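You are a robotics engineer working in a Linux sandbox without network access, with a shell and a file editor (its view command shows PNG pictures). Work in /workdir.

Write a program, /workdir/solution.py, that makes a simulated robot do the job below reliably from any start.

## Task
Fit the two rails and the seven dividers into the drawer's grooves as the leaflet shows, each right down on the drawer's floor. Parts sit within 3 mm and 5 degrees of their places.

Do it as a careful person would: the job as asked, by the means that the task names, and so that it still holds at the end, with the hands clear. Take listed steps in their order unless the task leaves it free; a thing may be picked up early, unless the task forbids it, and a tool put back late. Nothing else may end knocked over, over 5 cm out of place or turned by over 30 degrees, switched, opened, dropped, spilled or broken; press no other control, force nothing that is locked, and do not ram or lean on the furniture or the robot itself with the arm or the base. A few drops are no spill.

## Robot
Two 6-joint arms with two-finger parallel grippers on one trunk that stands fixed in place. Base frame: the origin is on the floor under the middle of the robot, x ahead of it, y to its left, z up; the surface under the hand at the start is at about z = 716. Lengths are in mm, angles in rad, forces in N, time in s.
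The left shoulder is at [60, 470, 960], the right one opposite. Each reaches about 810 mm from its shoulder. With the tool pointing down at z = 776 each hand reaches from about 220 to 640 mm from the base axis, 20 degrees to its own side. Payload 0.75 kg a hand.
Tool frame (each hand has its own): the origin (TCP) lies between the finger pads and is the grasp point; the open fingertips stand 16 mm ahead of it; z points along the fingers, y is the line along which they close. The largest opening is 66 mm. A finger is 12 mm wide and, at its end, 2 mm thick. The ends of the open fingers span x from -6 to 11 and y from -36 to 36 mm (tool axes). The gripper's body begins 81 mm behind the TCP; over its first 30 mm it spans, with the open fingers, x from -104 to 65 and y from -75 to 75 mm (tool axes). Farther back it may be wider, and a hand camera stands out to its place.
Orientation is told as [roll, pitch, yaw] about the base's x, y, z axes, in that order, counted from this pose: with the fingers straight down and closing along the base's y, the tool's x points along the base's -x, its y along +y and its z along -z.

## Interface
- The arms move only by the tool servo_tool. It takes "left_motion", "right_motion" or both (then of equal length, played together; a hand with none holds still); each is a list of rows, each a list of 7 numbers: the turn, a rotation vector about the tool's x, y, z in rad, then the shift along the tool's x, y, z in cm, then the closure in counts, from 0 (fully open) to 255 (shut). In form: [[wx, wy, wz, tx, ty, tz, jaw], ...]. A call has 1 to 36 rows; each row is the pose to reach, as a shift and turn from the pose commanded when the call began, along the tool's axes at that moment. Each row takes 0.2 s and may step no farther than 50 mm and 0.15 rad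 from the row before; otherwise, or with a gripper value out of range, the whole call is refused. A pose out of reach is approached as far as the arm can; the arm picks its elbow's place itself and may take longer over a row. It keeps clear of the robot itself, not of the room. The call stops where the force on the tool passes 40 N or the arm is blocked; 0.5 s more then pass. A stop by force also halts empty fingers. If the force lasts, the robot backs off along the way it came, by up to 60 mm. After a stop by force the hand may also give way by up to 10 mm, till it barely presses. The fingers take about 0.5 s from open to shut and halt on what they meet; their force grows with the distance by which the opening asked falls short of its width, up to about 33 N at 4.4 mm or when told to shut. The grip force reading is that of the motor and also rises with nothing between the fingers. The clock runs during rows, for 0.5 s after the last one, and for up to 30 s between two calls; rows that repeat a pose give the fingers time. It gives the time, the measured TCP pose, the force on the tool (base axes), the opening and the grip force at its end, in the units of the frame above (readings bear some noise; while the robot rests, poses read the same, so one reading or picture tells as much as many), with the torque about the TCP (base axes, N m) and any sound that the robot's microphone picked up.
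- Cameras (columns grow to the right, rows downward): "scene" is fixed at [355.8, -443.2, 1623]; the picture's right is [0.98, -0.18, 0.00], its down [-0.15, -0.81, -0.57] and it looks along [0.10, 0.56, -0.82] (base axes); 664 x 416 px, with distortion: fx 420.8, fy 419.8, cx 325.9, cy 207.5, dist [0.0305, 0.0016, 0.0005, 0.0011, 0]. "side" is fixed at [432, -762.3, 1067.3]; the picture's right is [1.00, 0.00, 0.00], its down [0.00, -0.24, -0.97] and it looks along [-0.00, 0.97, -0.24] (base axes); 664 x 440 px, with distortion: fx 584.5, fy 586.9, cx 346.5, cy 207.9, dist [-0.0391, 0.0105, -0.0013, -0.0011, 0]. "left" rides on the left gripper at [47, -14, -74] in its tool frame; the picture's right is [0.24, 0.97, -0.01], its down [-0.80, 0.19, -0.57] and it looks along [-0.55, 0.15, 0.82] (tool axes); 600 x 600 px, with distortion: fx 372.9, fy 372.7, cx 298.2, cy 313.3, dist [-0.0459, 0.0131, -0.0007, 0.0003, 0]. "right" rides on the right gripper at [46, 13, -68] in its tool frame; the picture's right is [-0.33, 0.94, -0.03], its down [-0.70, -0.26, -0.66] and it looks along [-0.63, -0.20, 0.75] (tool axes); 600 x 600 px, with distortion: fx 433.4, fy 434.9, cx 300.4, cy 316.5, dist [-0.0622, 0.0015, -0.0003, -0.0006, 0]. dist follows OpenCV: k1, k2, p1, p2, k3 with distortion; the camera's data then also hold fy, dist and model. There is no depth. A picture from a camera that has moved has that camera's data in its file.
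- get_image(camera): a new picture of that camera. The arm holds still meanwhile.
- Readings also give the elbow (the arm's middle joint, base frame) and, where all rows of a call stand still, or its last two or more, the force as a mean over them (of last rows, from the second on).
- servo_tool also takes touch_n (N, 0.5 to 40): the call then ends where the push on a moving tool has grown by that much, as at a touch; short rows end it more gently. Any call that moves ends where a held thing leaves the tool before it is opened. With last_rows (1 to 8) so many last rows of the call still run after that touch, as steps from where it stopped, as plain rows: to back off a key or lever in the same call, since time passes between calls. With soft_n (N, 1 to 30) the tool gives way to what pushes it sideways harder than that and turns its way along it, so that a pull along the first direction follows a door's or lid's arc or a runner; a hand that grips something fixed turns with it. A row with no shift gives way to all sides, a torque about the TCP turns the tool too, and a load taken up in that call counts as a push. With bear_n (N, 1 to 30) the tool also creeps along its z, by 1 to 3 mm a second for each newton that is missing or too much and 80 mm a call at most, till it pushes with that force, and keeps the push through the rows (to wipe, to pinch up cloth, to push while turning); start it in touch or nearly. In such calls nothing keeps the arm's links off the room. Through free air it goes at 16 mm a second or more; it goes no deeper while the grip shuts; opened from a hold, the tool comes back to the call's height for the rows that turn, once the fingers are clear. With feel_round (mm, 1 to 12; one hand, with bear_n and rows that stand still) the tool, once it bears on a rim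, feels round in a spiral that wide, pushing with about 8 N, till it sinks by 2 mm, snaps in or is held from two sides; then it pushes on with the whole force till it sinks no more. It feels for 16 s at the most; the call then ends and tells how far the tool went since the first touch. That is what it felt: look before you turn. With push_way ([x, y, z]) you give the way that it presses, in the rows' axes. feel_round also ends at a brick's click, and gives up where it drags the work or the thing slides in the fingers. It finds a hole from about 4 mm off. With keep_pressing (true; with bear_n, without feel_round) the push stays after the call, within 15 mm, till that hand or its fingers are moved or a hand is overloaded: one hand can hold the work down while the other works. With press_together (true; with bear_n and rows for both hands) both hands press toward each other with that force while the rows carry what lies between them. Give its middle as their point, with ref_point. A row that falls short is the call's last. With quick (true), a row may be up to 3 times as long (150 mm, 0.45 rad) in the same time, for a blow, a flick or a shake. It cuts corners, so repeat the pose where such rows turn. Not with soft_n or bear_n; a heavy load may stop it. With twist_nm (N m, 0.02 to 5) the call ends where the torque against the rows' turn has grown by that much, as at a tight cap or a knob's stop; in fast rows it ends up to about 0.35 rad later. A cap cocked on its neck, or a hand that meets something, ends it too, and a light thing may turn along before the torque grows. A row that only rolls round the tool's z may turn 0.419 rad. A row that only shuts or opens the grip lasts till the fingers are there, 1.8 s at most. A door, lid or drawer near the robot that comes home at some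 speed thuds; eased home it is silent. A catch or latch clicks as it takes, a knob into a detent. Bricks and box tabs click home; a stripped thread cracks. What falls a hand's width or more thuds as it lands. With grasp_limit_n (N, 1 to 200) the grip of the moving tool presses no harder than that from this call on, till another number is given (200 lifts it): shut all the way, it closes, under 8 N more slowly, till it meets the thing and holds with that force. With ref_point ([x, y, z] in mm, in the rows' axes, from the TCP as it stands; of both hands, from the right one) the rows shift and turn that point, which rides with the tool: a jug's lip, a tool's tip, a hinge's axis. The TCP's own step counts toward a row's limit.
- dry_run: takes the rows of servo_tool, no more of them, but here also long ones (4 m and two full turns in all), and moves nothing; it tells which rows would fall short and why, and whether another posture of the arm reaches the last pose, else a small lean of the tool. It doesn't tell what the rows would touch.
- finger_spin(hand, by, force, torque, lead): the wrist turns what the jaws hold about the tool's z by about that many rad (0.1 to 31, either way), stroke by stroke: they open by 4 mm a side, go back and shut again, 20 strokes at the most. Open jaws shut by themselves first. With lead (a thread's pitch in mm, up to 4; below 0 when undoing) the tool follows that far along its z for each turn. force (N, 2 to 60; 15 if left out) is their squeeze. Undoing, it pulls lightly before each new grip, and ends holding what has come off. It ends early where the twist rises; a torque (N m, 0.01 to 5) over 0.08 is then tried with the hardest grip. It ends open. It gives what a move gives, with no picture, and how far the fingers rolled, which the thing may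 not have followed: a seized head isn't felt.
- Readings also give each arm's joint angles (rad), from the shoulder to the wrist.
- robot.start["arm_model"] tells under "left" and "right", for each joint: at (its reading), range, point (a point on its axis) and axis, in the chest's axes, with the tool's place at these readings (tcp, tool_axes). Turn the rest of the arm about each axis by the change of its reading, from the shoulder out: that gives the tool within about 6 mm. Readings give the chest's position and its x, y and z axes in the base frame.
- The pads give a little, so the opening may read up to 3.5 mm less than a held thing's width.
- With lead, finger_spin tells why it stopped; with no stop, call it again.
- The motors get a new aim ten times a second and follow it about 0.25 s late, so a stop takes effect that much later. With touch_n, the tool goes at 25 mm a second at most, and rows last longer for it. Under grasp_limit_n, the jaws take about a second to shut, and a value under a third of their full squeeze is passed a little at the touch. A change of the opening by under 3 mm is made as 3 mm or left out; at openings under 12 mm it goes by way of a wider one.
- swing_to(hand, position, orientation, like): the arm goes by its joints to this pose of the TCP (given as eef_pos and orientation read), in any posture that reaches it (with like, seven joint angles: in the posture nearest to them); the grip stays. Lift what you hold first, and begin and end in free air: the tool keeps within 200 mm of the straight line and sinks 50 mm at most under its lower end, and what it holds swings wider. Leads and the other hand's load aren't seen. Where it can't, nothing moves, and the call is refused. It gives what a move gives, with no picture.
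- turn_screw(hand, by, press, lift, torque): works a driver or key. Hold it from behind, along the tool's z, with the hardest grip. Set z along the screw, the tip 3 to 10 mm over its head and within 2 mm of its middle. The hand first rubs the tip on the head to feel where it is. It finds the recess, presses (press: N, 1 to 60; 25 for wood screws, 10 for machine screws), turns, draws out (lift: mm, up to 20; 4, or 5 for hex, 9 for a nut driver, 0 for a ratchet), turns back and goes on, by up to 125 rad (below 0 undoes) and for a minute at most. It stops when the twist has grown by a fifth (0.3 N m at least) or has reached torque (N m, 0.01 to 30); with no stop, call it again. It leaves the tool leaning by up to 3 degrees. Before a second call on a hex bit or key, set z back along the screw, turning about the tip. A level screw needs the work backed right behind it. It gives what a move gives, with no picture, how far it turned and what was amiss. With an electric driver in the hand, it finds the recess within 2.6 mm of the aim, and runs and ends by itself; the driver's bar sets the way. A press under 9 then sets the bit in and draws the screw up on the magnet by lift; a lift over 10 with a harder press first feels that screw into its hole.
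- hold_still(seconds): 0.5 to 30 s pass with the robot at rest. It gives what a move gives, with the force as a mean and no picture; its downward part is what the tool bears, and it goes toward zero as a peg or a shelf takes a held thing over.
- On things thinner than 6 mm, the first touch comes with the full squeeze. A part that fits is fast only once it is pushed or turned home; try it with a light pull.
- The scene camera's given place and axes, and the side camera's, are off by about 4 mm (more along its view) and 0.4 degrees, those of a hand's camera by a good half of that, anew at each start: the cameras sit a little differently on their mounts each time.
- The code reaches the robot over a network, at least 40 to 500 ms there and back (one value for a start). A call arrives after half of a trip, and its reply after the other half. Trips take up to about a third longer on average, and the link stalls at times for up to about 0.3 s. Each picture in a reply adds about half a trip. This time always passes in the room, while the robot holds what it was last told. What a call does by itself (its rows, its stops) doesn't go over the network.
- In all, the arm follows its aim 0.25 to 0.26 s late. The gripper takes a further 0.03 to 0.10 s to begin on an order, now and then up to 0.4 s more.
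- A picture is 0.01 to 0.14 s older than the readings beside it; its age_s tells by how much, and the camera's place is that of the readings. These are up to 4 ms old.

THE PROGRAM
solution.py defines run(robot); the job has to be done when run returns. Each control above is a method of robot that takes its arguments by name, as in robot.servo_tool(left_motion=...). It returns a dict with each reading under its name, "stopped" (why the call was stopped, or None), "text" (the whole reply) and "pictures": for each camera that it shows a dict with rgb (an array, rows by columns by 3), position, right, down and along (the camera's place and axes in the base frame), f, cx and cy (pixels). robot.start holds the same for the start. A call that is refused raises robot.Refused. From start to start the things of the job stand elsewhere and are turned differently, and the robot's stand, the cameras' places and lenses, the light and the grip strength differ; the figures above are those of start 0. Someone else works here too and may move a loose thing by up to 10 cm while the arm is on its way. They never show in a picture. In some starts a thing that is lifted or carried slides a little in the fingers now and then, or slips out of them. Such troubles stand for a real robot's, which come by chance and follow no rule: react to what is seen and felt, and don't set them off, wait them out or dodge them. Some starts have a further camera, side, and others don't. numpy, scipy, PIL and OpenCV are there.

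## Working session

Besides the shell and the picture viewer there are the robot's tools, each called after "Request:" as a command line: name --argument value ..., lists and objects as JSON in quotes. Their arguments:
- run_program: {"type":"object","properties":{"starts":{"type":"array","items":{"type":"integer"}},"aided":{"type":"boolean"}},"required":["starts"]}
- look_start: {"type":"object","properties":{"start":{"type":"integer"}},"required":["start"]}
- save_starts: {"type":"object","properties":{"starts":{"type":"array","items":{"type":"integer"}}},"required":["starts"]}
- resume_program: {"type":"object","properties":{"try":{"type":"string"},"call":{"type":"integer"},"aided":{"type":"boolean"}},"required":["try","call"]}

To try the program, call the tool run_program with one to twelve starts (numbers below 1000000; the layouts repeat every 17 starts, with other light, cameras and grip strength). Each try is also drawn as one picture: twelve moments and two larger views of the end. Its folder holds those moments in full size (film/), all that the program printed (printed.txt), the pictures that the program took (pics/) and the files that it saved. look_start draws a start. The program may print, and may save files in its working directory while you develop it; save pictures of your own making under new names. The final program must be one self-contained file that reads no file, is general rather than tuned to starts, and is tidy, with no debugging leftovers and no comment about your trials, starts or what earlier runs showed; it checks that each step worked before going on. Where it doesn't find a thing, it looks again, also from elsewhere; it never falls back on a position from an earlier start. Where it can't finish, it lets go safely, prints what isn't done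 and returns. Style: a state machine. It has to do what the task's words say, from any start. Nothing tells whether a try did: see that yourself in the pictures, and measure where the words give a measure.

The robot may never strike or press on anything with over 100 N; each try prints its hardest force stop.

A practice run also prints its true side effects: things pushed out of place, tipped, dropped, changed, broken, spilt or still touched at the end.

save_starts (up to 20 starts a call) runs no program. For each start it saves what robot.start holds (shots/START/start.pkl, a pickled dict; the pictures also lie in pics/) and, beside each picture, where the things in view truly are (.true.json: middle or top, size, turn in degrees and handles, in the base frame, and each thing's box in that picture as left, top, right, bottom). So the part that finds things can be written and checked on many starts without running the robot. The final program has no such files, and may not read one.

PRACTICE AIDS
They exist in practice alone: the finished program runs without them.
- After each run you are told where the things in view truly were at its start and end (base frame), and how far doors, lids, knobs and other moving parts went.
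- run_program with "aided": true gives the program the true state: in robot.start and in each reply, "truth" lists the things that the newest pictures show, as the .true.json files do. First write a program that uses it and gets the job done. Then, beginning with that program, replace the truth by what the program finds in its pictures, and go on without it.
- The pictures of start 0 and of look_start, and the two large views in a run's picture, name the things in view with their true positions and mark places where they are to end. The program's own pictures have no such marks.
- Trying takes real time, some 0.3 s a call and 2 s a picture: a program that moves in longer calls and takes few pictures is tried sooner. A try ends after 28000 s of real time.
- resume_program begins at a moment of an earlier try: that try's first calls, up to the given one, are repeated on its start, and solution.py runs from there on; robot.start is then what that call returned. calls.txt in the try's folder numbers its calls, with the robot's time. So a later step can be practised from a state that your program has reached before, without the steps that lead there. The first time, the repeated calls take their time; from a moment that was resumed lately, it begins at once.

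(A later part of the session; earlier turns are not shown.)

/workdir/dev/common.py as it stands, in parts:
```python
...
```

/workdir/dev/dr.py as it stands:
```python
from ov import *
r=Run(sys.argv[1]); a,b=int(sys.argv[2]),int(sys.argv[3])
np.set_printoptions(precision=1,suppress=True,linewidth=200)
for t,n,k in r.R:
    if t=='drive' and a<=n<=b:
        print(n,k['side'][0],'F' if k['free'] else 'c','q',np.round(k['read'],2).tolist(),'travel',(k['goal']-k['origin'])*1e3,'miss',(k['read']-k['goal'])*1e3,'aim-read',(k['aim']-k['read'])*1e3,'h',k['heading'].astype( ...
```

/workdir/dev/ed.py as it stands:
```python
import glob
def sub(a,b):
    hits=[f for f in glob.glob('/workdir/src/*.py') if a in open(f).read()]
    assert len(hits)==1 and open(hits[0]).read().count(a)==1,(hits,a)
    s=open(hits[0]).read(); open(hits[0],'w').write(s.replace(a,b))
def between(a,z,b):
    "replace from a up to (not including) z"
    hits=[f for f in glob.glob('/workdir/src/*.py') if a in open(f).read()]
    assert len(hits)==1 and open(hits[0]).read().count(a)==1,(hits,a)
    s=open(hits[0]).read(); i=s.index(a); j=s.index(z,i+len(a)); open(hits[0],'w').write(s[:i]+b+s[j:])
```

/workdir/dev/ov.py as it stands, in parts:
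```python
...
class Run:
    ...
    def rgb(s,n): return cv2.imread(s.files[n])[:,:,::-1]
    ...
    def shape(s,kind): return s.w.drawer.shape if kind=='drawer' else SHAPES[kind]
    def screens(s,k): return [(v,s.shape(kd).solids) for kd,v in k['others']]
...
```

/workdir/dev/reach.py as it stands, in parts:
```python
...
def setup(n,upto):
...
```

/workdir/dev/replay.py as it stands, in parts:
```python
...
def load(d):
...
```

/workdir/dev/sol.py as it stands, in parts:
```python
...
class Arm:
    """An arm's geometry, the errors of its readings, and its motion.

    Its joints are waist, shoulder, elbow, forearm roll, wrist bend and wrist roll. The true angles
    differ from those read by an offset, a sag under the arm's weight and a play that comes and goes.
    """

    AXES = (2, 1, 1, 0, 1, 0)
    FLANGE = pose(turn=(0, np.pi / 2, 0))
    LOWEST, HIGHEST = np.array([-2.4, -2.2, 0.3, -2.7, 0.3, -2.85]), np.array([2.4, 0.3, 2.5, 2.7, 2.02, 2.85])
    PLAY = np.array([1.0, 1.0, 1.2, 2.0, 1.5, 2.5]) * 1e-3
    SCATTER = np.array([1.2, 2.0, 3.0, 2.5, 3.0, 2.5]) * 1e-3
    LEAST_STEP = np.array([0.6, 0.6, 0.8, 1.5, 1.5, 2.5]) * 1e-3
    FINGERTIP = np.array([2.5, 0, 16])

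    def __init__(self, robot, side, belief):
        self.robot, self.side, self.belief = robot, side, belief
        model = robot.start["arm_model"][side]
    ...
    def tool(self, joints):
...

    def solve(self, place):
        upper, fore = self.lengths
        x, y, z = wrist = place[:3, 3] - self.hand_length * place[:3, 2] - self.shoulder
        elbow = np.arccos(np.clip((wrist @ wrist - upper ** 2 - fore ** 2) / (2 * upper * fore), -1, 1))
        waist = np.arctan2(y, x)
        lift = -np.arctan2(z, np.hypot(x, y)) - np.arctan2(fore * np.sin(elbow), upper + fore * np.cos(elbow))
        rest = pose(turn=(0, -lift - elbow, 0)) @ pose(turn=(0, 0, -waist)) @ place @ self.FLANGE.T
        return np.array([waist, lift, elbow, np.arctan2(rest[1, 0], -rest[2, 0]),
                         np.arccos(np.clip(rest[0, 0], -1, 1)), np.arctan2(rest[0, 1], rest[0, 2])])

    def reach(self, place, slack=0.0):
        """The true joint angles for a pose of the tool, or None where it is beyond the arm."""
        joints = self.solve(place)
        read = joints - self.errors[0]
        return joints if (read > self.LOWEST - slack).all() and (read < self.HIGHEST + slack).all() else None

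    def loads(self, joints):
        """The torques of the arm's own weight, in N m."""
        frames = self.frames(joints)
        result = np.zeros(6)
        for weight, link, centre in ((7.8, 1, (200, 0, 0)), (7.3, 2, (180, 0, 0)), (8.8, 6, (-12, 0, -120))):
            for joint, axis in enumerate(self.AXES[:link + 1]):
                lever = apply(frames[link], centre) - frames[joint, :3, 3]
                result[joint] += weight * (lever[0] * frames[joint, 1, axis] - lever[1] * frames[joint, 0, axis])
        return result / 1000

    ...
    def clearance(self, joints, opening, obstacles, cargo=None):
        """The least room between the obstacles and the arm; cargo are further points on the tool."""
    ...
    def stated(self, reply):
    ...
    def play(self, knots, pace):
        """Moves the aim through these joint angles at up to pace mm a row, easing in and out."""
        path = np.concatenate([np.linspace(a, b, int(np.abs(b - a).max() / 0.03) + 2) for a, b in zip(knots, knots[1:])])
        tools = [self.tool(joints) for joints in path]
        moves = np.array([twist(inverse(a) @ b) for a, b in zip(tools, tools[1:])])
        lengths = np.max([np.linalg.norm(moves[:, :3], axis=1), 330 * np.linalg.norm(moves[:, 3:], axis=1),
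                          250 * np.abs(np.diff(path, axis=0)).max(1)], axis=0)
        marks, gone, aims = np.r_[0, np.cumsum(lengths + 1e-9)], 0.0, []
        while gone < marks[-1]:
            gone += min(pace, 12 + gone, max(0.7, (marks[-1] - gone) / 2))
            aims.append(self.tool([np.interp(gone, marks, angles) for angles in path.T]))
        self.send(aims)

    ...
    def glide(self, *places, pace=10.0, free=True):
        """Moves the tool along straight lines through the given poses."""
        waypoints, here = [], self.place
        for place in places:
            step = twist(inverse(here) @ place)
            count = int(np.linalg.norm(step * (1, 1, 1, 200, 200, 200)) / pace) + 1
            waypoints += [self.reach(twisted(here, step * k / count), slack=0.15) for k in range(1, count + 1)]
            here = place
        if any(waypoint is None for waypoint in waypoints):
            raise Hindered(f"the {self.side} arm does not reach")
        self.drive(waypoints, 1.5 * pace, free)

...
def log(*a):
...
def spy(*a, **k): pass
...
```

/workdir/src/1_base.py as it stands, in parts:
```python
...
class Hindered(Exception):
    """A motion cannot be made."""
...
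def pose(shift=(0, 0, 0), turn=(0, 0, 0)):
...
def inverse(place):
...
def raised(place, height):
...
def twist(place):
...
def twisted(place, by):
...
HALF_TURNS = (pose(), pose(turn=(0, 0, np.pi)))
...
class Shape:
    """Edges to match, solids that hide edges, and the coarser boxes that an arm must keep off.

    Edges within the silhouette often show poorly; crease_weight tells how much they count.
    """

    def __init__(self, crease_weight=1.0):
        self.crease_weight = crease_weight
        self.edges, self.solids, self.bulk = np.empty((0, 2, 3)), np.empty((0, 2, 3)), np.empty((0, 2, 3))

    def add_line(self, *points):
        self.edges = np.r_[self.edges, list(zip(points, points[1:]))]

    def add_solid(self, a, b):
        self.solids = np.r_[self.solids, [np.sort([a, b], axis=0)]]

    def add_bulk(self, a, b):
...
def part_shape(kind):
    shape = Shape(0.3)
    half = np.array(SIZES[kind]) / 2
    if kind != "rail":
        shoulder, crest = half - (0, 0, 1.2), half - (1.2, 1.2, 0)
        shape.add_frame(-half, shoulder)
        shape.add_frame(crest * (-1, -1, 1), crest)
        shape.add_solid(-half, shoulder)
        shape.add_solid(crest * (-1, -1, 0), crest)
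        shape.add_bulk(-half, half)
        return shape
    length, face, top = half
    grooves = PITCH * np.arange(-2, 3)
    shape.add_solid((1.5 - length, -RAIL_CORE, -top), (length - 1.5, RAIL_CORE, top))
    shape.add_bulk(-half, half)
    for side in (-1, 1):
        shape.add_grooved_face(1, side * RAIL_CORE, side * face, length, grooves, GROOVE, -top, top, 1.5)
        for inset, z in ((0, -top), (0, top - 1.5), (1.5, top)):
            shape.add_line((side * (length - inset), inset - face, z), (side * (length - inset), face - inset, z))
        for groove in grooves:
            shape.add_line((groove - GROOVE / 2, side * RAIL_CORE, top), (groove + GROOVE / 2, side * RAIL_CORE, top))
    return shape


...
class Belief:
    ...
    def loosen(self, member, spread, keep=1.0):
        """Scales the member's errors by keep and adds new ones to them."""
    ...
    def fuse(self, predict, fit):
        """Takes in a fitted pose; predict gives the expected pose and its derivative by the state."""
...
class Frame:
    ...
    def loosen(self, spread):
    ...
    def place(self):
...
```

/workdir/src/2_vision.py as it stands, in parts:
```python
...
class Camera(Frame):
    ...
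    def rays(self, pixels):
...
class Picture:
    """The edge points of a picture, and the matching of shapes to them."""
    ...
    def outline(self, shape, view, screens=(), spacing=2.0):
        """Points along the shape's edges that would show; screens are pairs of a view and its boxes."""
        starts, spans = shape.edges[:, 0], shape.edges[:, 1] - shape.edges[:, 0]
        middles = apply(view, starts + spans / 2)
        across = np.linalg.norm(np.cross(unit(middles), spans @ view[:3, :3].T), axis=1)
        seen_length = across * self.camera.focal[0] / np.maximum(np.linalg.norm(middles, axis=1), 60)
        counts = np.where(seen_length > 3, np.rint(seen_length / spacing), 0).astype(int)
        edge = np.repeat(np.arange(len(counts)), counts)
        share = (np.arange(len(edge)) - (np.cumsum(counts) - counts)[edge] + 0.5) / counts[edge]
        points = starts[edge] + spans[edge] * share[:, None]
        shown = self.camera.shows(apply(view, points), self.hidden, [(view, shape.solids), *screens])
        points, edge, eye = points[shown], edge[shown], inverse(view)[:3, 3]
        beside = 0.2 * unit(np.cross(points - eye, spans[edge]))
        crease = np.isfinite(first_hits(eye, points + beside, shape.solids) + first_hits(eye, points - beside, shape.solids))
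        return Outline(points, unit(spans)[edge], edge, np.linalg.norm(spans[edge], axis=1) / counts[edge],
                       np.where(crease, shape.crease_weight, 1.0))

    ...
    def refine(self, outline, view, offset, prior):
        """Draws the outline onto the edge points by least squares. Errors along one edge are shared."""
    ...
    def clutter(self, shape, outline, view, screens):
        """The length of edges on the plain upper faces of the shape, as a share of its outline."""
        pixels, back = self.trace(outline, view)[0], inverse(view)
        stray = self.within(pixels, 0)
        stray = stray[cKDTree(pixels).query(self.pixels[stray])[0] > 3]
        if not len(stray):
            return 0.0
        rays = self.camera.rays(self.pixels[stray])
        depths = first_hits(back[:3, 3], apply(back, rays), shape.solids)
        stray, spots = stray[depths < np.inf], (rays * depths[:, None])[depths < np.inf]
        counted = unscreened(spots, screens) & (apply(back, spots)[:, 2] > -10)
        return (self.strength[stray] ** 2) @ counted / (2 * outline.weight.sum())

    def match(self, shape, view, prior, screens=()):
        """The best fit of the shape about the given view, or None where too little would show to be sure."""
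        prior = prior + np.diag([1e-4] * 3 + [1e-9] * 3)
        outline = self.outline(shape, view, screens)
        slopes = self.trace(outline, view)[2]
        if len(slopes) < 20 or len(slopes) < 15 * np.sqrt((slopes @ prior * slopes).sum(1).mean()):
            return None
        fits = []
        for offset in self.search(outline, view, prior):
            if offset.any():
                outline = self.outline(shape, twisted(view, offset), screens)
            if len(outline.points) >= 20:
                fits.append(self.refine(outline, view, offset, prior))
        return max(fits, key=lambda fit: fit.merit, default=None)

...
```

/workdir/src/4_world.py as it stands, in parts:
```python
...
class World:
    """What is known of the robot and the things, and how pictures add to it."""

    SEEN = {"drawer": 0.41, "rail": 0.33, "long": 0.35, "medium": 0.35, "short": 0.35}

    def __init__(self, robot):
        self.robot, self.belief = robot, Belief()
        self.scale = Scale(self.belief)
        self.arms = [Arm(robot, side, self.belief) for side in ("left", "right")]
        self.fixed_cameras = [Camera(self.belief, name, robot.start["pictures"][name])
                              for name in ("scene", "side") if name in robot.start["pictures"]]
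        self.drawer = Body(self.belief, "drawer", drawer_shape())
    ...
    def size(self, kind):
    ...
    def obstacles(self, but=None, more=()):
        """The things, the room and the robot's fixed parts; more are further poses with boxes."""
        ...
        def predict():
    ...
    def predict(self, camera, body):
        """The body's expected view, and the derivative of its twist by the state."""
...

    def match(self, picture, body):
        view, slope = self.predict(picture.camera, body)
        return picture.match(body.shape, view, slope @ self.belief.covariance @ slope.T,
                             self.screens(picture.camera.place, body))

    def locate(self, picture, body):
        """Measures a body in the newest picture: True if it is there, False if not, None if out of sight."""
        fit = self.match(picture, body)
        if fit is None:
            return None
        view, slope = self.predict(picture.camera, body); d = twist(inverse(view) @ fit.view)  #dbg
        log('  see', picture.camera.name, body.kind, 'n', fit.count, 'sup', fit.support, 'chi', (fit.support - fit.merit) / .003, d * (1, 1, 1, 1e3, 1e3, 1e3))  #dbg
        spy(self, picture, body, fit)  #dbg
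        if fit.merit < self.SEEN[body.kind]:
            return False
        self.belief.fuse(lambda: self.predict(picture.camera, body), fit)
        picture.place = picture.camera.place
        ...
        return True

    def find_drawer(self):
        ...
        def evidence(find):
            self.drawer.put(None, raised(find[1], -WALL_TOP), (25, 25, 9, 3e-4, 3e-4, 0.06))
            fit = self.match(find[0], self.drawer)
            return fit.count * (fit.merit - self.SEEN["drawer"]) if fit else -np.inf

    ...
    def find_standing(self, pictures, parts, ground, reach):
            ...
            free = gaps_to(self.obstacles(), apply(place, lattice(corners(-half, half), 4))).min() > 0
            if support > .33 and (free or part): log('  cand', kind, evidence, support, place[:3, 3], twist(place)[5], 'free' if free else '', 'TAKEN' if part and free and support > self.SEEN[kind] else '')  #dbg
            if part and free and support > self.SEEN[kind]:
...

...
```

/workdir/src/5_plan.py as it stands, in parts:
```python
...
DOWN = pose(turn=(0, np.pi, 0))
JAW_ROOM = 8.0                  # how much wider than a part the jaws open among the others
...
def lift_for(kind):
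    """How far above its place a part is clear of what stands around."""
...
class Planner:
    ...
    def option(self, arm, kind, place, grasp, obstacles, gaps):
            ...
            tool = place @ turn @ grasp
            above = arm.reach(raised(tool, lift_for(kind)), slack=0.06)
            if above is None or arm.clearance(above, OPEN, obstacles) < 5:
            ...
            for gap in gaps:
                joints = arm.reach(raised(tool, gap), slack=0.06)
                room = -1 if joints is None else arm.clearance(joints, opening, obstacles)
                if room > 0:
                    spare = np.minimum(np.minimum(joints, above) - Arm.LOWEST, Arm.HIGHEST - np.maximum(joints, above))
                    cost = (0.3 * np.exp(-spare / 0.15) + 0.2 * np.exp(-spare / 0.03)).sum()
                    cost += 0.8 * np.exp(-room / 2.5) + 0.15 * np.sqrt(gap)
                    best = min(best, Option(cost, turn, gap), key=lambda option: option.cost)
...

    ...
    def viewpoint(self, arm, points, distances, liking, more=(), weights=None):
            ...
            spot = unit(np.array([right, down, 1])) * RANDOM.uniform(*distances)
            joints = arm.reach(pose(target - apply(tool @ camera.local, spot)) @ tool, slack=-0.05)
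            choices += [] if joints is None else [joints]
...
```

```bash
cd /workdir && cat > dev/pk.py <<'E'
from ov import *
import zlib
u=np.array([1,1,1,1e3,1e3,1e3])
for r in sys.argv[1:]:
  R=Run(r); P=pickle.load(open(R.d+'/probs.pkl','rb'))
  for k in P:
    if k['state']!='pick' or k['kind']=='drawer' or k['fitted']: continue
    cam=R.cams[k['cam']]; rgb=R.rgb(k['n']); hid=np.unpackbits(np.frombuffer(zlib.decompress(k['hidden']),np.uint8)).reshape(rgb.shape[:2])>0
    p=Picture(cam,rgb,hid); sh=R.shape(k['kind'])
    f=p.match(sh,k['view'],k['prior']+np.diag([2,2,.5,.003,.003,.01])**2,R.screens(k))
    d=[q for q in P if q['n']==k['n'] and q['kind']=='drawer']
    if not f or not d: continue
    v=min([v for kd,v in d[0]['others'] if kd==k['kind']],key=lambda v:np.linalg.norm(v[:3,3]-k['view'][:3,3]))
    a,b=twist(inverse(v)@f.view)[:3],twist(inverse(k['view'])@f.view)[:3]
    if max(np.abs(a).max(),np.abs(b).max())>1.2: print(r,k['n'],k['kind'],'before',a.round(1),'after',b.round(1),round(f.support,2))
E
./py dev/pk.py 010_9 010_10 010_13 010_0 010_3; python -c "
import json,glob
for f in sorted(glob.glob('/workdir/shots/9/**/*scene*.true.json',recursive=True)): print(json.dumps(json.load(open(f)))[:1800])"
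```

```text
010_9 255 short before [-1.3 -0.7  0.8] after [-1.5  0.1  0.4] 0.68
010_9 370 medium before [-1.7 -0.   0.1] after [-2.  -1.3  0.1] 0.43
010_9 456 medium before [0.1 0.1 0.2] after [-0.2 -1.3  0.2] 0.53
010_10 386 short before [-0.2 -0.1 -1.4] after [0.6 2.6 0.4] 0.74
010_10 403 short before [ 0.2 -0.5 -1. ] after [ 0.2 -3.   0.3] 0.78
010_10 420 short before [ 0.1  0.3 -1.7] after [-0.7 -2.4  0.2] 0.69
010_13 311 short before [ 0.2  0.9 -0.3] after [-0.3  1.7  0.2] 0.55
{"time_s": 0.0, "things": [{"name": "grooved rail", "centre": [351.0, 292.0, 754.0], "size": [284.0, 11.0, 46.0], "yaw": -176.0, "tilt": 0, "foot_top_z": [731.0, 777.0], "box": [259, 138, 355, 181]}, {"name": "grooved rail", "centre": [341.0, 369.0, 754.0], "size": [284.0, 11.0, 46.0], "yaw": 169.0, "tilt": 0, "foot_top_z": [731.0, 777.0], "box": [243, 132, 344, 160]}, {"name": "long divider", "centre": [305.0, -195.0, 754.0], "size": [6.0, 92.0, 46.0], "yaw": 94.0, "tilt": 0, "foot_top_z": [731.0, 777.0], "box": [357, 270, 396, 301]}, {"name": "long divider", "centre": [308.0, -246.0, 754.0], "size": [6.0, 92.0, 46.0], "yaw": 94.0, "tilt": 0, "foot_top_z": [731.0, 777.0], "box": [369, 286, 410, 319]}, {"name": "short divider", "centre": [448.0, -186.0, 754.0], "size": [6.0, 57.0, 46.0], "yaw": 94.0, "tilt": 0, "foot_top_z": [731.0, 777.0], "box": [420, 250, 445, 274]}, {"name": "short divider", "centre": [452.0, -236.0, 754.0], "size": [6.0, 57.0, 46.0], "yaw": 94.0, "tilt": 0, "foot_top_z": [731.0, 777.0], "box": [434, 265, 460, 290]}, {"name": "short divider", "centre": [447.0, -266.0, 754.0], "size": [6.0, 57.0, 46.0], "yaw": 111.0, "tilt": 0, "foot_top_z": [731.0, 777.0], "box": [442, 273, 463, 303]}, {"name": "medium divider", "centre": [311.0, -297.0, 754.0], "size": [6.0, 75.0, 46.0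], "yaw": 94.0, "tilt": 0, "foot_top_z": [731.0, 777.0], "box": [386, 305, 421, 335]}, {"name": "medium divider", "centre": [315.0, -348.0, 754.0], "size": [6.0, 75.0, 46.0], "yaw": 94.0, "tilt": 0, "foot_top_z": [731.0, 777.0], "box": [400, 323, 437, 354]}, {"name": "cutlery drawer", "centre": [367.0, 59.0, 777.0], "size": [344.0, 278.0, 93.0], "yaw": -86.0, "tilt": 0, "foot_top_z": [731.0, 824.0], "box": [273, 140, 437, 267]}, {"name": "drawer job board", "centre": [368.0, 37.0, 730
```

```bash
cd /workdir && grep -h "TEXT" runs/010_start14/log.txt | cut -c1-500; ./py dev/dr.py 010_14 360 371 | sed 's/  */ /g' | cut -c1-170; cat dev/mock.py
```

```text
[371 764s] TEXT servo_tool None ['left hand out of reach, approached as far as the arm can: row 7 (row 7: joint 2 at its end (1 is at the shoulder); short by 4.0 mm and 0.017 rad)']
360 l c q [-0.72, -0.18, 0.37, 0.28, 0.93, -0.6] travel [ 11. 163.5 -194.8 -63.3 86. 52.5] miss [ -0.2 -10.3 9. 3.8 -6.7 -4.8] aim-read [ 7.2 -4.5 -18.2 -0.9 4.5 1.2] h [
364 l c q [-0.72, -0.17, 0.35, 0.28, 0.94, -0.59] travel [ -0.1 19.3 -17.3 -2.4 3.9 4.6] miss [ -0.1 -10.6 -0.3 -3.9 3.5 4.2] aim-read [ 7.1 -4.2 -24.2 2.2 -5.6 -0.3] h [
368 l c q [-0.72, -0.18, 0.36, 0.29, 0.92, -0.61] travel [ -1. 21.5 -2.2 5.6 -9.7 -10. ] miss [ -1.4 -22.9 12.5 10.6 -6.9 -7.1] aim-read [ 8.4 8. -36.9 -12.4 6.8 11. ] h 
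"kinematic mock with stubbed vision: ./py dev/mock.py 0 1 2 ; logs in /tmp/mockN.txt"
from common import *
import sol,time,traceback
from sol import *
class R:
    Refused=KeyError
    def __init__(s,n):
        s.start=start(n); s.t=0; s.aim={}; s.op={'left':65.9,'right':65.9}; T=truth(n)
        b=[t for t in T if t['name']=='drawer job board'][0]; s.sc=b['size'][0]/866.4
        s.D=pose((*b['centre'][:2],b['foot_top_z'][0]+13.5*s.sc),(0,0,np.radians(b['yaw']+90)))
        s.P=[('rail' if 'rail' in t['name'] else t['name'].split()[0],pose((*t['centre'][:2],s.D[2,3]+HEIGHT/2*s.sc),(0,0,np.radians(t['yaw']+(0 if 'rail' in t['name'] else 90))))) for t in T if 'rail' in t['name'] or 'divider' in t['name']]
    def reply(s):
        o=dict(stopped=None,text='',time=s.t)
        for h,T in s.aim.items(): o.update({h+'_eef_pos':T[:3,3],h+'_orientation':Rotation.from_matrix((T@DOWN)[:3,:3]).as_euler('xyz'),h+'_grip_width':s.op[h],h+'_joint angles':0})
        return o
    def hold_still(s,**k): return s.reply()
    swing_to=hold_still
    def servo_tool(s,**k):
        (h,m),=[(a[:-7],b) for a,b in k.items() if a.endswith('_motion')]; m=np.array(m); d=np.diff(np.r_[np.zeros((1,7)),m],axis=0)
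        assert np.linalg.norm(d[:,3:6],axis=1).max()<5 and np.linalg.norm(d[:,:3],axis=1).max()<.15 and len(m)<=36 and 0<=m[-1,6]<=255
        s.aim[h]=twisted(s.aim[h],np.r_[m[-1,3:6]*10,m[-1,:3]]); s.op[h]=65.9*(1-m[-1,6]/255) or s.width(h); s.t+=.2*len(m)+.9
        return s.reply()
    def width(s,h): return s.job.world.size(s.job.slot.kind)[1]-1
class Pic(Picture):
    def __init__(s,cam,hidden): s.camera,s.hidden,s.place=cam,hidden,cam.place
def look(s,camera):
    cl=[]
    for a in s.arms:
        f,l=a.clouds(a.joints,a.opening); cl+=f if a is camera.parent else f+l
    return Pic(camera,camera.covered_by(cl))
def locate(s,p,b):
    n=len(p.outline(b.shape,s.view(p.place,b.place),s.screens(p.place,b)).points); log('  see',p.camera.name,b.kind,n); return True if n>=30 else None
def find_drawer(s):
    r=s.robot._r; s.scale.value=r.sc; s.drawer.put(None,r.D,np.zeros(6)); s.drawer.known=True; s.belief.covariance*=.003; return True
def find_standing(s,pics,parts,*a):
    r=s.robot._r
    for p in parts:
        if p.parent is None and not p.local[:3,3].any(): i=[k for k,_ in r.P].index(p.kind); s.rest(p,r.P.pop(i)[1],np.zeros(6))
        p.known=True
World.look,World.locate,World.find_drawer,World.find_standing,World.sight_fingers=look,locate,find_drawer,find_standing,lambda *a:0
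def go(n,prep=None):
    sol._LOG.clear(); sol._CALLS.clear(); sol._REC.clear(); r=R(n); t=time.time(); r.job=j=Job(sol._Tap(r))
    for a in j.world.arms: r.aim[a.side]=a.start_place; a.lead*=0; a.lead_covariance*=0
    if prep: prep(r,j)
    print(n,end=': ')
    try: j.run()
    except Exception: traceback.print_exc()
    open(f'/tmp/mock{n}.txt','w').write('\n'.join(sol._LOG)); import re
    print('  ',round(r.t),'s cpu',round(time.time()-t),' '.join(re.sub(r'.*LEG (\w)\D*(\d) (\w)\w+ (\S+) grasp.* to (.).* gap (\d+)',r'\1\2\3\4\5\6',l).replace('s0','').replace('[0','D') for l in sol._LOG if 'LEG' in l),flush=True)
if __name__=='__main__':
    for n in sys.argv[1:]: go(int(n))
```

```bash
cd /workdir && cat > /tmp/t.py <<'E'
from ov import *
r=Run('010_14'); a=r.w.arms[0]
k=[k for t,n,k in r.R if t=='drive' and n==368][0]; aim=a.tool(k['aim'])
for row in r.C[370][1]['left_motion'][:10]:
    row=np.array(row); print(a.solve(twisted(aim,np.r_[row[3:6]*10,row[:3]])).round(3).tolist())
print(r.C[370][2]['left_joint angles'], r.st['arm_model']['left']['range'], a.solve(a.stated(r.C[370][2])))
E
./py /tmp/t.py; grep -h "out of reach" runs/00*/log.txt runs/00*/printed.txt runs/00*/calls.txt 2>/dev/null | cut -c1-250 | head
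```

```text
[-0.713, -0.181, 0.334, 0.282, 0.925, -0.598]
[-0.714, -0.194, 0.343, 0.287, 0.92, -0.601]
[-0.713, -0.176, 0.32, 0.279, 0.934, -0.594]
[-0.711, -0.159, 0.296, 0.271, 0.948, -0.587]
[-0.711, -0.141, 0.272, 0.264, 0.962, -0.581]
[-0.71, -0.125, 0.248, 0.258, 0.975, -0.575]
[-0.709, -0.111, 0.226, 0.253, 0.988, -0.57]
[-0.714, -0.121, 0.232, 0.254, 0.987, -0.573]
[-0.719, -0.131, 0.238, 0.256, 0.986, -0.576]
[-0.722, -0.142, 0.252, 0.26, 0.977, -0.581]
[0.717, 1.21, 0.0, 0.534, -0.274, 0.941, 0.59] [[-3.05433, 3.05433], [-1.81514, 1.22173], [0.0, 0.0], [0.03491, 3.10669], [-3.05433, 3.05433], [-1.8326, 2.19911], [-3.05433, 3.05433]] [-0.72 -0.17  0.34  0.27  0.94 -0.59]
left hand out of reach, approached as far as the arm can: row 6 (row 6: the arm is stretched; short by 8.0 mm and 0.0 rad)
```

```bash
cd /workdir && cat > /tmp/e2.py <<'E'
from ed import *
# vision
sub('''    Edges within the silhouette often show poorly; crease_weight tells how much they count.
    """

    def __init__(self, crease_weight=1.0):
        self.crease_weight = crease_weight
''','''    A plain shape is all of one colour: its creases show poorly, and no other edges show on its faces.
    """

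    def __init__(self, plain=False):
        self.plain = plain
''')
sub('Shape(0.3)','Shape(plain=True)')
sub('np.where(crease, shape.crease_weight, 1.0))','np.where(crease & shape.plain, 0.3, 1.0))')
sub('''                fits.append(self.refine(outline, view, offset, prior))
''','''                fit = self.refine(outline, view, offset, prior)
                clutter = self.clutter(shape, outline, fit.view, screens) if shape.plain else 0
                fits.append(fit._replace(merit=fit.merit - 0.7 * clutter))
''')
sub('''        stray, spots = stray[depths < np.inf], (rays * depths[:, None])[depths < np.inf]
''','''        hit = np.isfinite(depths)
        stray, spots = stray[hit], rays[hit] * depths[hit, None]
''')
between('    def match(self, picture, body):','        self.belief.fuse(lambda: self.predict(picture.camera, body), fit)','''    def match(self, picture, body, spread=np.zeros(6)):
        view, slope = self.predict(picture.camera, body)
        prior = slope @ self.belief.covariance @ slope.T + np.diag(np.square(spread))
        return picture.match(body.shape, view, prior, self.screens(picture.camera.place, body))

    def locate(self, picture, body, jolt=None):
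        """Measures a body in the newest picture: True if it is there, False if not, None if out of sight.

        jolt is the spread of a sudden shift that the body may or may not have made.
        """
        fit, least = self.match(picture, body), self.DRAWER_SEEN if body is self.drawer else self.PART_SEEN
        jolted = None if jolt is None else self.match(picture, body, jolt)
        if jolted and jolted.merit > max(least, fit.merit if fit else 0) + 0.1:
            log('jolt', body.kind, fit and fit.merit, jolted.merit, twist(inverse(self.predict(picture.camera, body)[0]) @ jolted.view) * (1, 1, 1, 1e3, 1e3, 1e3))  #dbg
            body.loosen(jolt)
            fit = jolted
        if fit is None or fit.count < 150 and body is self.drawer:
            return None
        view, slope = self.predict(picture.camera, body); d = twist(inverse(view) @ fit.view)  #dbg
        log('  see', picture.camera.name, body.kind, 'n', fit.count, 'sup', fit.support, 'merit', fit.merit, d * (1, 1, 1, 1e3, 1e3, 1e3))  #dbg
        spy(self, picture, body, fit)  #dbg
        if fit.merit < least:
            return False
''')
sub('''    SEEN = {"drawer": 0.41, "rail": 0.33, "long": 0.35, "medium": 0.35, "short": 0.35}''','''    DRAWER_SEEN, PART_SEEN, PART_FOUND = 0.41, 0.24, 0.36''')
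sub('self.SEEN["drawer"]','self.DRAWER_SEEN')
sub("'TAKEN' if part and free and support > self.SEEN[kind]","'TAKEN' if part and free and support > self.PART_FOUND")
sub('support > self.SEEN[kind]','support > self.PART_FOUND')
# arm
between('    LOWEST, HIGHEST = np.array','    PLAY =','''    LOWEST, HIGHEST = np.array([(-2.55, -2.35, 0.19, -2.85, 0.15, -3.0), (2.55, -0.154, 2.65, 2.85, 2.17, 3.0)])
    MARGINS = np.array([0.15, 0.02, 0.11, 0.15, 0.15, 0.15])
''')
between('    def reach(self','    def loads(','''    def spare(self, joints):
        """How far each joint is from its nearer stop, in comfortable margins."""
        read = joints - self.errors[0]
        return np.minimum(read - self.LOWEST, self.HIGHEST - read) / self.MARGINS

    def reach(self, place, spare=0.0):
        """The true joint angles for a pose of the tool, or None where it is beyond the arm."""
        joints = self.solve(place)
        return joints if self.spare(joints).min() > spare else None

''')
sub('''        path = np.concatenate([np.linspace(a, b, int''','''        knots = np.clip(knots, self.LOWEST, self.HIGHEST)
        path = np.concatenate([np.linspace(a, b, int''')
sub('self.reach(twisted(here, step * k / count), slack=0.15)','self.solve(twisted(here, step * k / count))')
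sub('''        if any(waypoint is None for waypoint in waypoints):
            raise Hindered(f"the {self.side} arm does not reach")
''','')
sub('''        elbow = np.arccos(np.clip((wrist @ wrist - upper ** 2 - fore ** 2) / (2 * upper * fore), -1, 1))
''','''        elbow = np.arccos(np.clip((wrist @ wrist - upper ** 2 - fore ** 2) / (2 * upper * fore), -1, np.cos(least_bend)))
''')
sub('    def solve(self, place):','''    def solve(self, place, least_bend=0.0):
        """The joint angles for a pose of the tool, or for the nearest one with the elbow bent so far."""''')
sub('self.solve(twisted(here, step * k / count))','self.solve(twisted(here, step * k / count), straightest)')
sub('''        waypoints, here = [], self.place
''','''        waypoints, here, straightest = [], self.place, self.LOWEST[2] + self.errors[0, 2] + 0.02
''')
# plan
sub('arm.reach(raised(tool, lift_for(kind)), slack=0.06)','arm.reach(raised(tool, lift_for(kind)), spare=0.5)')
sub('arm.reach(raised(tool, gap), slack=0.06)','arm.reach(raised(tool, gap), spare=0.5)')
between('                    spare = np.minimum(np.minimum(joints, above)','                    cost += 0.8','''                    lack = 1 - np.minimum(arm.spare(joints), arm.spare(above))
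                    cost = (0.3 * np.exp(lack) + 0.2 * np.exp(4 * lack)).sum()
''')
sub('@ tool, slack=-0.05)','@ tool, spare=1.4)')
E
./py /tmp/e2.py && ./build && sed -i 's/^def locate(s,p,b):/def locate(s,p,b,jolt=None):/' dev/mock.py && time ./mockall
```

```text
1594 solution.py
0: All parts are fitted.
   808 s cpu 36 r2l0.05 r1l0.05 l2r1.56D l2l0.01 l5r0.28 s1r1.70D s1l0.02 s3r1.82D s3l0.02 s5r2.18D s5l0.20 m2r1.68D m2l0.02 m4r1.67D m4l0.16
1: All parts are fitted.
   773 s cpu 24 r2l0.05 r1l0.05 l2r1.53D l2l0.02 l5r0.26 s1r1.53D s1l0.02 s3r1.54D s3l0.02 s5r0.30 m2r1.54D m2l0.02 m4r1.61D m4l0.08
2: All parts are fitted.
   693 s cpu 20 r2l0.05 r1l0.05 l2r1.53D l2l0.01 l5r0.03 s1r1.53D s1l0.02 s3r0.89 s5r0.03 m2r1.64D m2l0.03 m4r0.58
3: All parts are fitted.
   704 s cpu 20 r2l1.71D r2r0.19 r1l0.48 l2r1.29 l5r0.05 s1r1.70D s1l0.19 s3r0.54 s5r0.02 m2r3.30D m2l1.75s12 m4r0.28
4: All parts are fitted.
   691 s cpu 18 r2l1.62D r2r0.10 r1l0.12 l2r0.20 l5r0.04 s1r1.55D s1l0.03 s3r0.14 s5r0.02 m2r2.17D m2l0.58 m4r0.12
5: All parts are fitted.
   703 s cpu 19 r2l2.08D r2r0.56 r1l0.12 l2r1.61D l2l0.01 l5r0.02 s1r1.54D s1l0.03 s3r1.37 s5r0.05 m2r2.09D m2l0.56 m4r2.60
6: All parts are fitted.
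   751 s cpu 22 r2l0.07 r1l0.05 l2r1.84D l2l0.01 l5r0.02 s1r1.53D s1l0.02 s3r1.64D s3l0.04 s5r0.24 m2r1.58D m2l0.06 m4r2.40D m4l0.88
7: All parts are fitted.
   666 s cpu 17 r2l1.59D r2r0.07 r1l0.39 l2r0.22 l5r0.14 s1r1.65D s1l0.12 s3r0.14 s5r0.02 m2r2.39s20 m4r0.10
8: All parts are fitted.
   661 s cpu 17 r2l0.07 r1l0.08 l2r0.29 l5r0.02 s1r1.53D s1l0.02 s3r0.33 s5r0.02 m2r1.55D m2l0.01 m4r0.45
9: All parts are fitted.
   649 s cpu 25 r2l0.07 r1l0.07 l2r0.14 l5r0.04 s1r1.54D s1l0.02 s3r0.33 s5r0.02 m2r1.57D m2l0.02 m4r0.14
10: All parts are fitted.
   768 s cpu 20 r2l1.95D r2r0.41 r1l1.71D r1r0.15 l2r1.60D l2l0.09 l5r0.03 s1r2.08D s1l0.57 s3r1.54 s5r0.03 m2r4.30D m2l2.76s24 m4r1.27
11: All parts are fitted.
   805 s cpu 28 r2l0.05 r1l0.04 l2r1.52D l2l0.02 l5r0.26 s1r1.83D s1l0.02 s3r1.62D s3l0.01 s5r1.87D s5l0.04 m2r1.52D m2l0.02 m4r1.55D m4l0.04
12: All parts are fitted.
   749 s cpu 26 r2l0.05 r1l0.05 l2r1.52D l2l0.02 l5r0.38 s1r1.67D s1l0.03 s3r1.75D s3l0.02 s5r0.99 m2r1.53D m2l0.02 m4r1.55D m4l0.03
13: All parts are fitted.
   697 s cpu 21 r2l0.05 r1l0.04 l2r1.55D l2l0.02 l5r0.05 s1r1.55D s1l0.02 s3r0.48 s5r0.02 m2r1.65D m2l0.02 m4r0.17
14: Not done: medium divider in groove 2, medium divider in groove 4
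   771 s cpu 28 r2l2.48D r2r0.90 r1l1.86D r1r0.27 l2r1.72D l2l0.19 l5r0.02 s1r2.40D s1l0.90 s3r2.65s24 s5r0.10
15: All parts are fitted.
   664 s cpu 17 r2l0.06 r1l0.04 l2r0.11 l5r0.42 s1r1.53D s1l0.01 s3r0.06 s5r0.04 m2r1.66D m2l0.05 m4r0.15
16: All parts are fitted.
   611 s cpu 16 r2l1.58D r2r0.06 r1l0.92 l2r0.04 l5r0.04 s1r1.60 s3r0.05 s5r0.02 m2r1.37s8 m4r0.08
real	3m14.173s
user	6m10.903s
sys	0m2.703s
```

```bash
cd /workdir && cat dev/reach.py; cat > /tmp/t.py <<'E'
from reach import *
E
```

```text
from mock import *
def setup(n,upto):
    r=R(n); r.job=j=Job(sol._Tap(r)); w=j.world; w.find_drawer(); w.find_standing(0,w.parts)
    for s,p in list(zip(w.slots,w.parts))[:upto]: w.rest(p,s.place,np.zeros(6)); s.part=p
    return j,w
def table(j,kind,place,obs,arms=(0,1),offs=None,depths=(27,20,14)):
    w=j.world; L,T,H=w.size(kind)
    for a in [w.arms[i] for i in arms]:
      for ti,turn in enumerate(HALF_TURNS):
        for off in offs or (0,-(L/2-14)):
          for depth in depths:
            row=[]
            for lean in np.arange(0,1.45,.15):
                g=pose((off,0,H/2-depth),(0,-lean,0))@DOWN@pose(-Arm.FINGERTIP); t=place@turn@g; q=a.solve(t); q2=a.solve(raised(t,lift_for(kind)))
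                bad=lambda q:''.join(str(i) for i in range(6) if not Arm.LOWEST[i]<q[i]<Arm.HIGHEST[i])
                row.append(f'{bad(q)}/{bad(q2)}' if bad(q) or bad(q2) else f'({a.clearance(q,T+JAW_ROOM,obs):.0f})')
            if any(not x.startswith('2') for x in row): print(a.side[0],ti,round(off),depth,' '.join(f'{x:>7}' for x in row))
if __name__=='__main__':
    j,w=setup(14,0); table(j,'rail',w.slots[0].place,w.obstacles(),offs=(-24,30),depths=(20,)); print()
    for p in w.parts[:2]: print(p.place[:3,3]); table(j,'rail',p.place,w.obstacles(p),offs=(-24,-70),depths=(20,))
    for n in(10,14): print(n); j,w=setup(n,7); table(j,'medium',w.slots[7].place,w.obstacles())
```

```bash
cd /workdir && cat > /tmp/t.py <<'E'
from reach import *
j,w=setup(14,7); place=w.slots[7].place; print(twist(place),w.scale.value); obs=w.obstacles(); L,T,H=w.size('medium')
print('lean',np.arange(0.2,1.45,.1))
for a in w.arms:
  for ti,turn in enumerate(HALF_TURNS):
    for off in (L/2-10,0,-(L/2-13),-(L/2-8)):
      row=[]
      for lean in np.arange(0.2,1.45,.1):
        g=pose((off,0,H/2-15),(0,-lean,0))@DOWN@pose(-Arm.FINGERTIP); t=place@turn@g
        ok=[h for h in range(-10,110,2) if a.spare(a.solve(raised(t,h))).min()>.5]
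        cl=[h for h in ok if a.clearance(a.solve(raised(t,h)),T+JAW_ROOM,obs)>0]
        row.append(f'{ok[0]}({cl[0] if cl else "x"})-{ok[-1]}' if ok else '-')
      if set(row)!={'-'}: print(a.side[0],ti,round(off),' '.join(f'{x:>11}' for x in row))
E
./py /tmp/t.py
```

```text
[664.96  -8.19 764.63   0.     0.     2.91] 1.0260849492151431
lean [0.2 0.3 0.4 0.5 0.6 0.7 0.8 0.9 1.  1.1 1.2 1.3 1.4]
l 1 0           -           -           -           -           -           -           -           -           -           - 100(100)-108  94(94)-108 102(102)-108
l 1 -27           -           -           -           -           -           -           -           -  36(36)-108  28(44)-108  30(54)-108  38(64)-108  52(74)-108
l 1 -32           -           -           -           -           -           -           -  46(46)-108  22(32)-108  18(44)-108  22(54)-108  30(64)-108  44(74)-108
```

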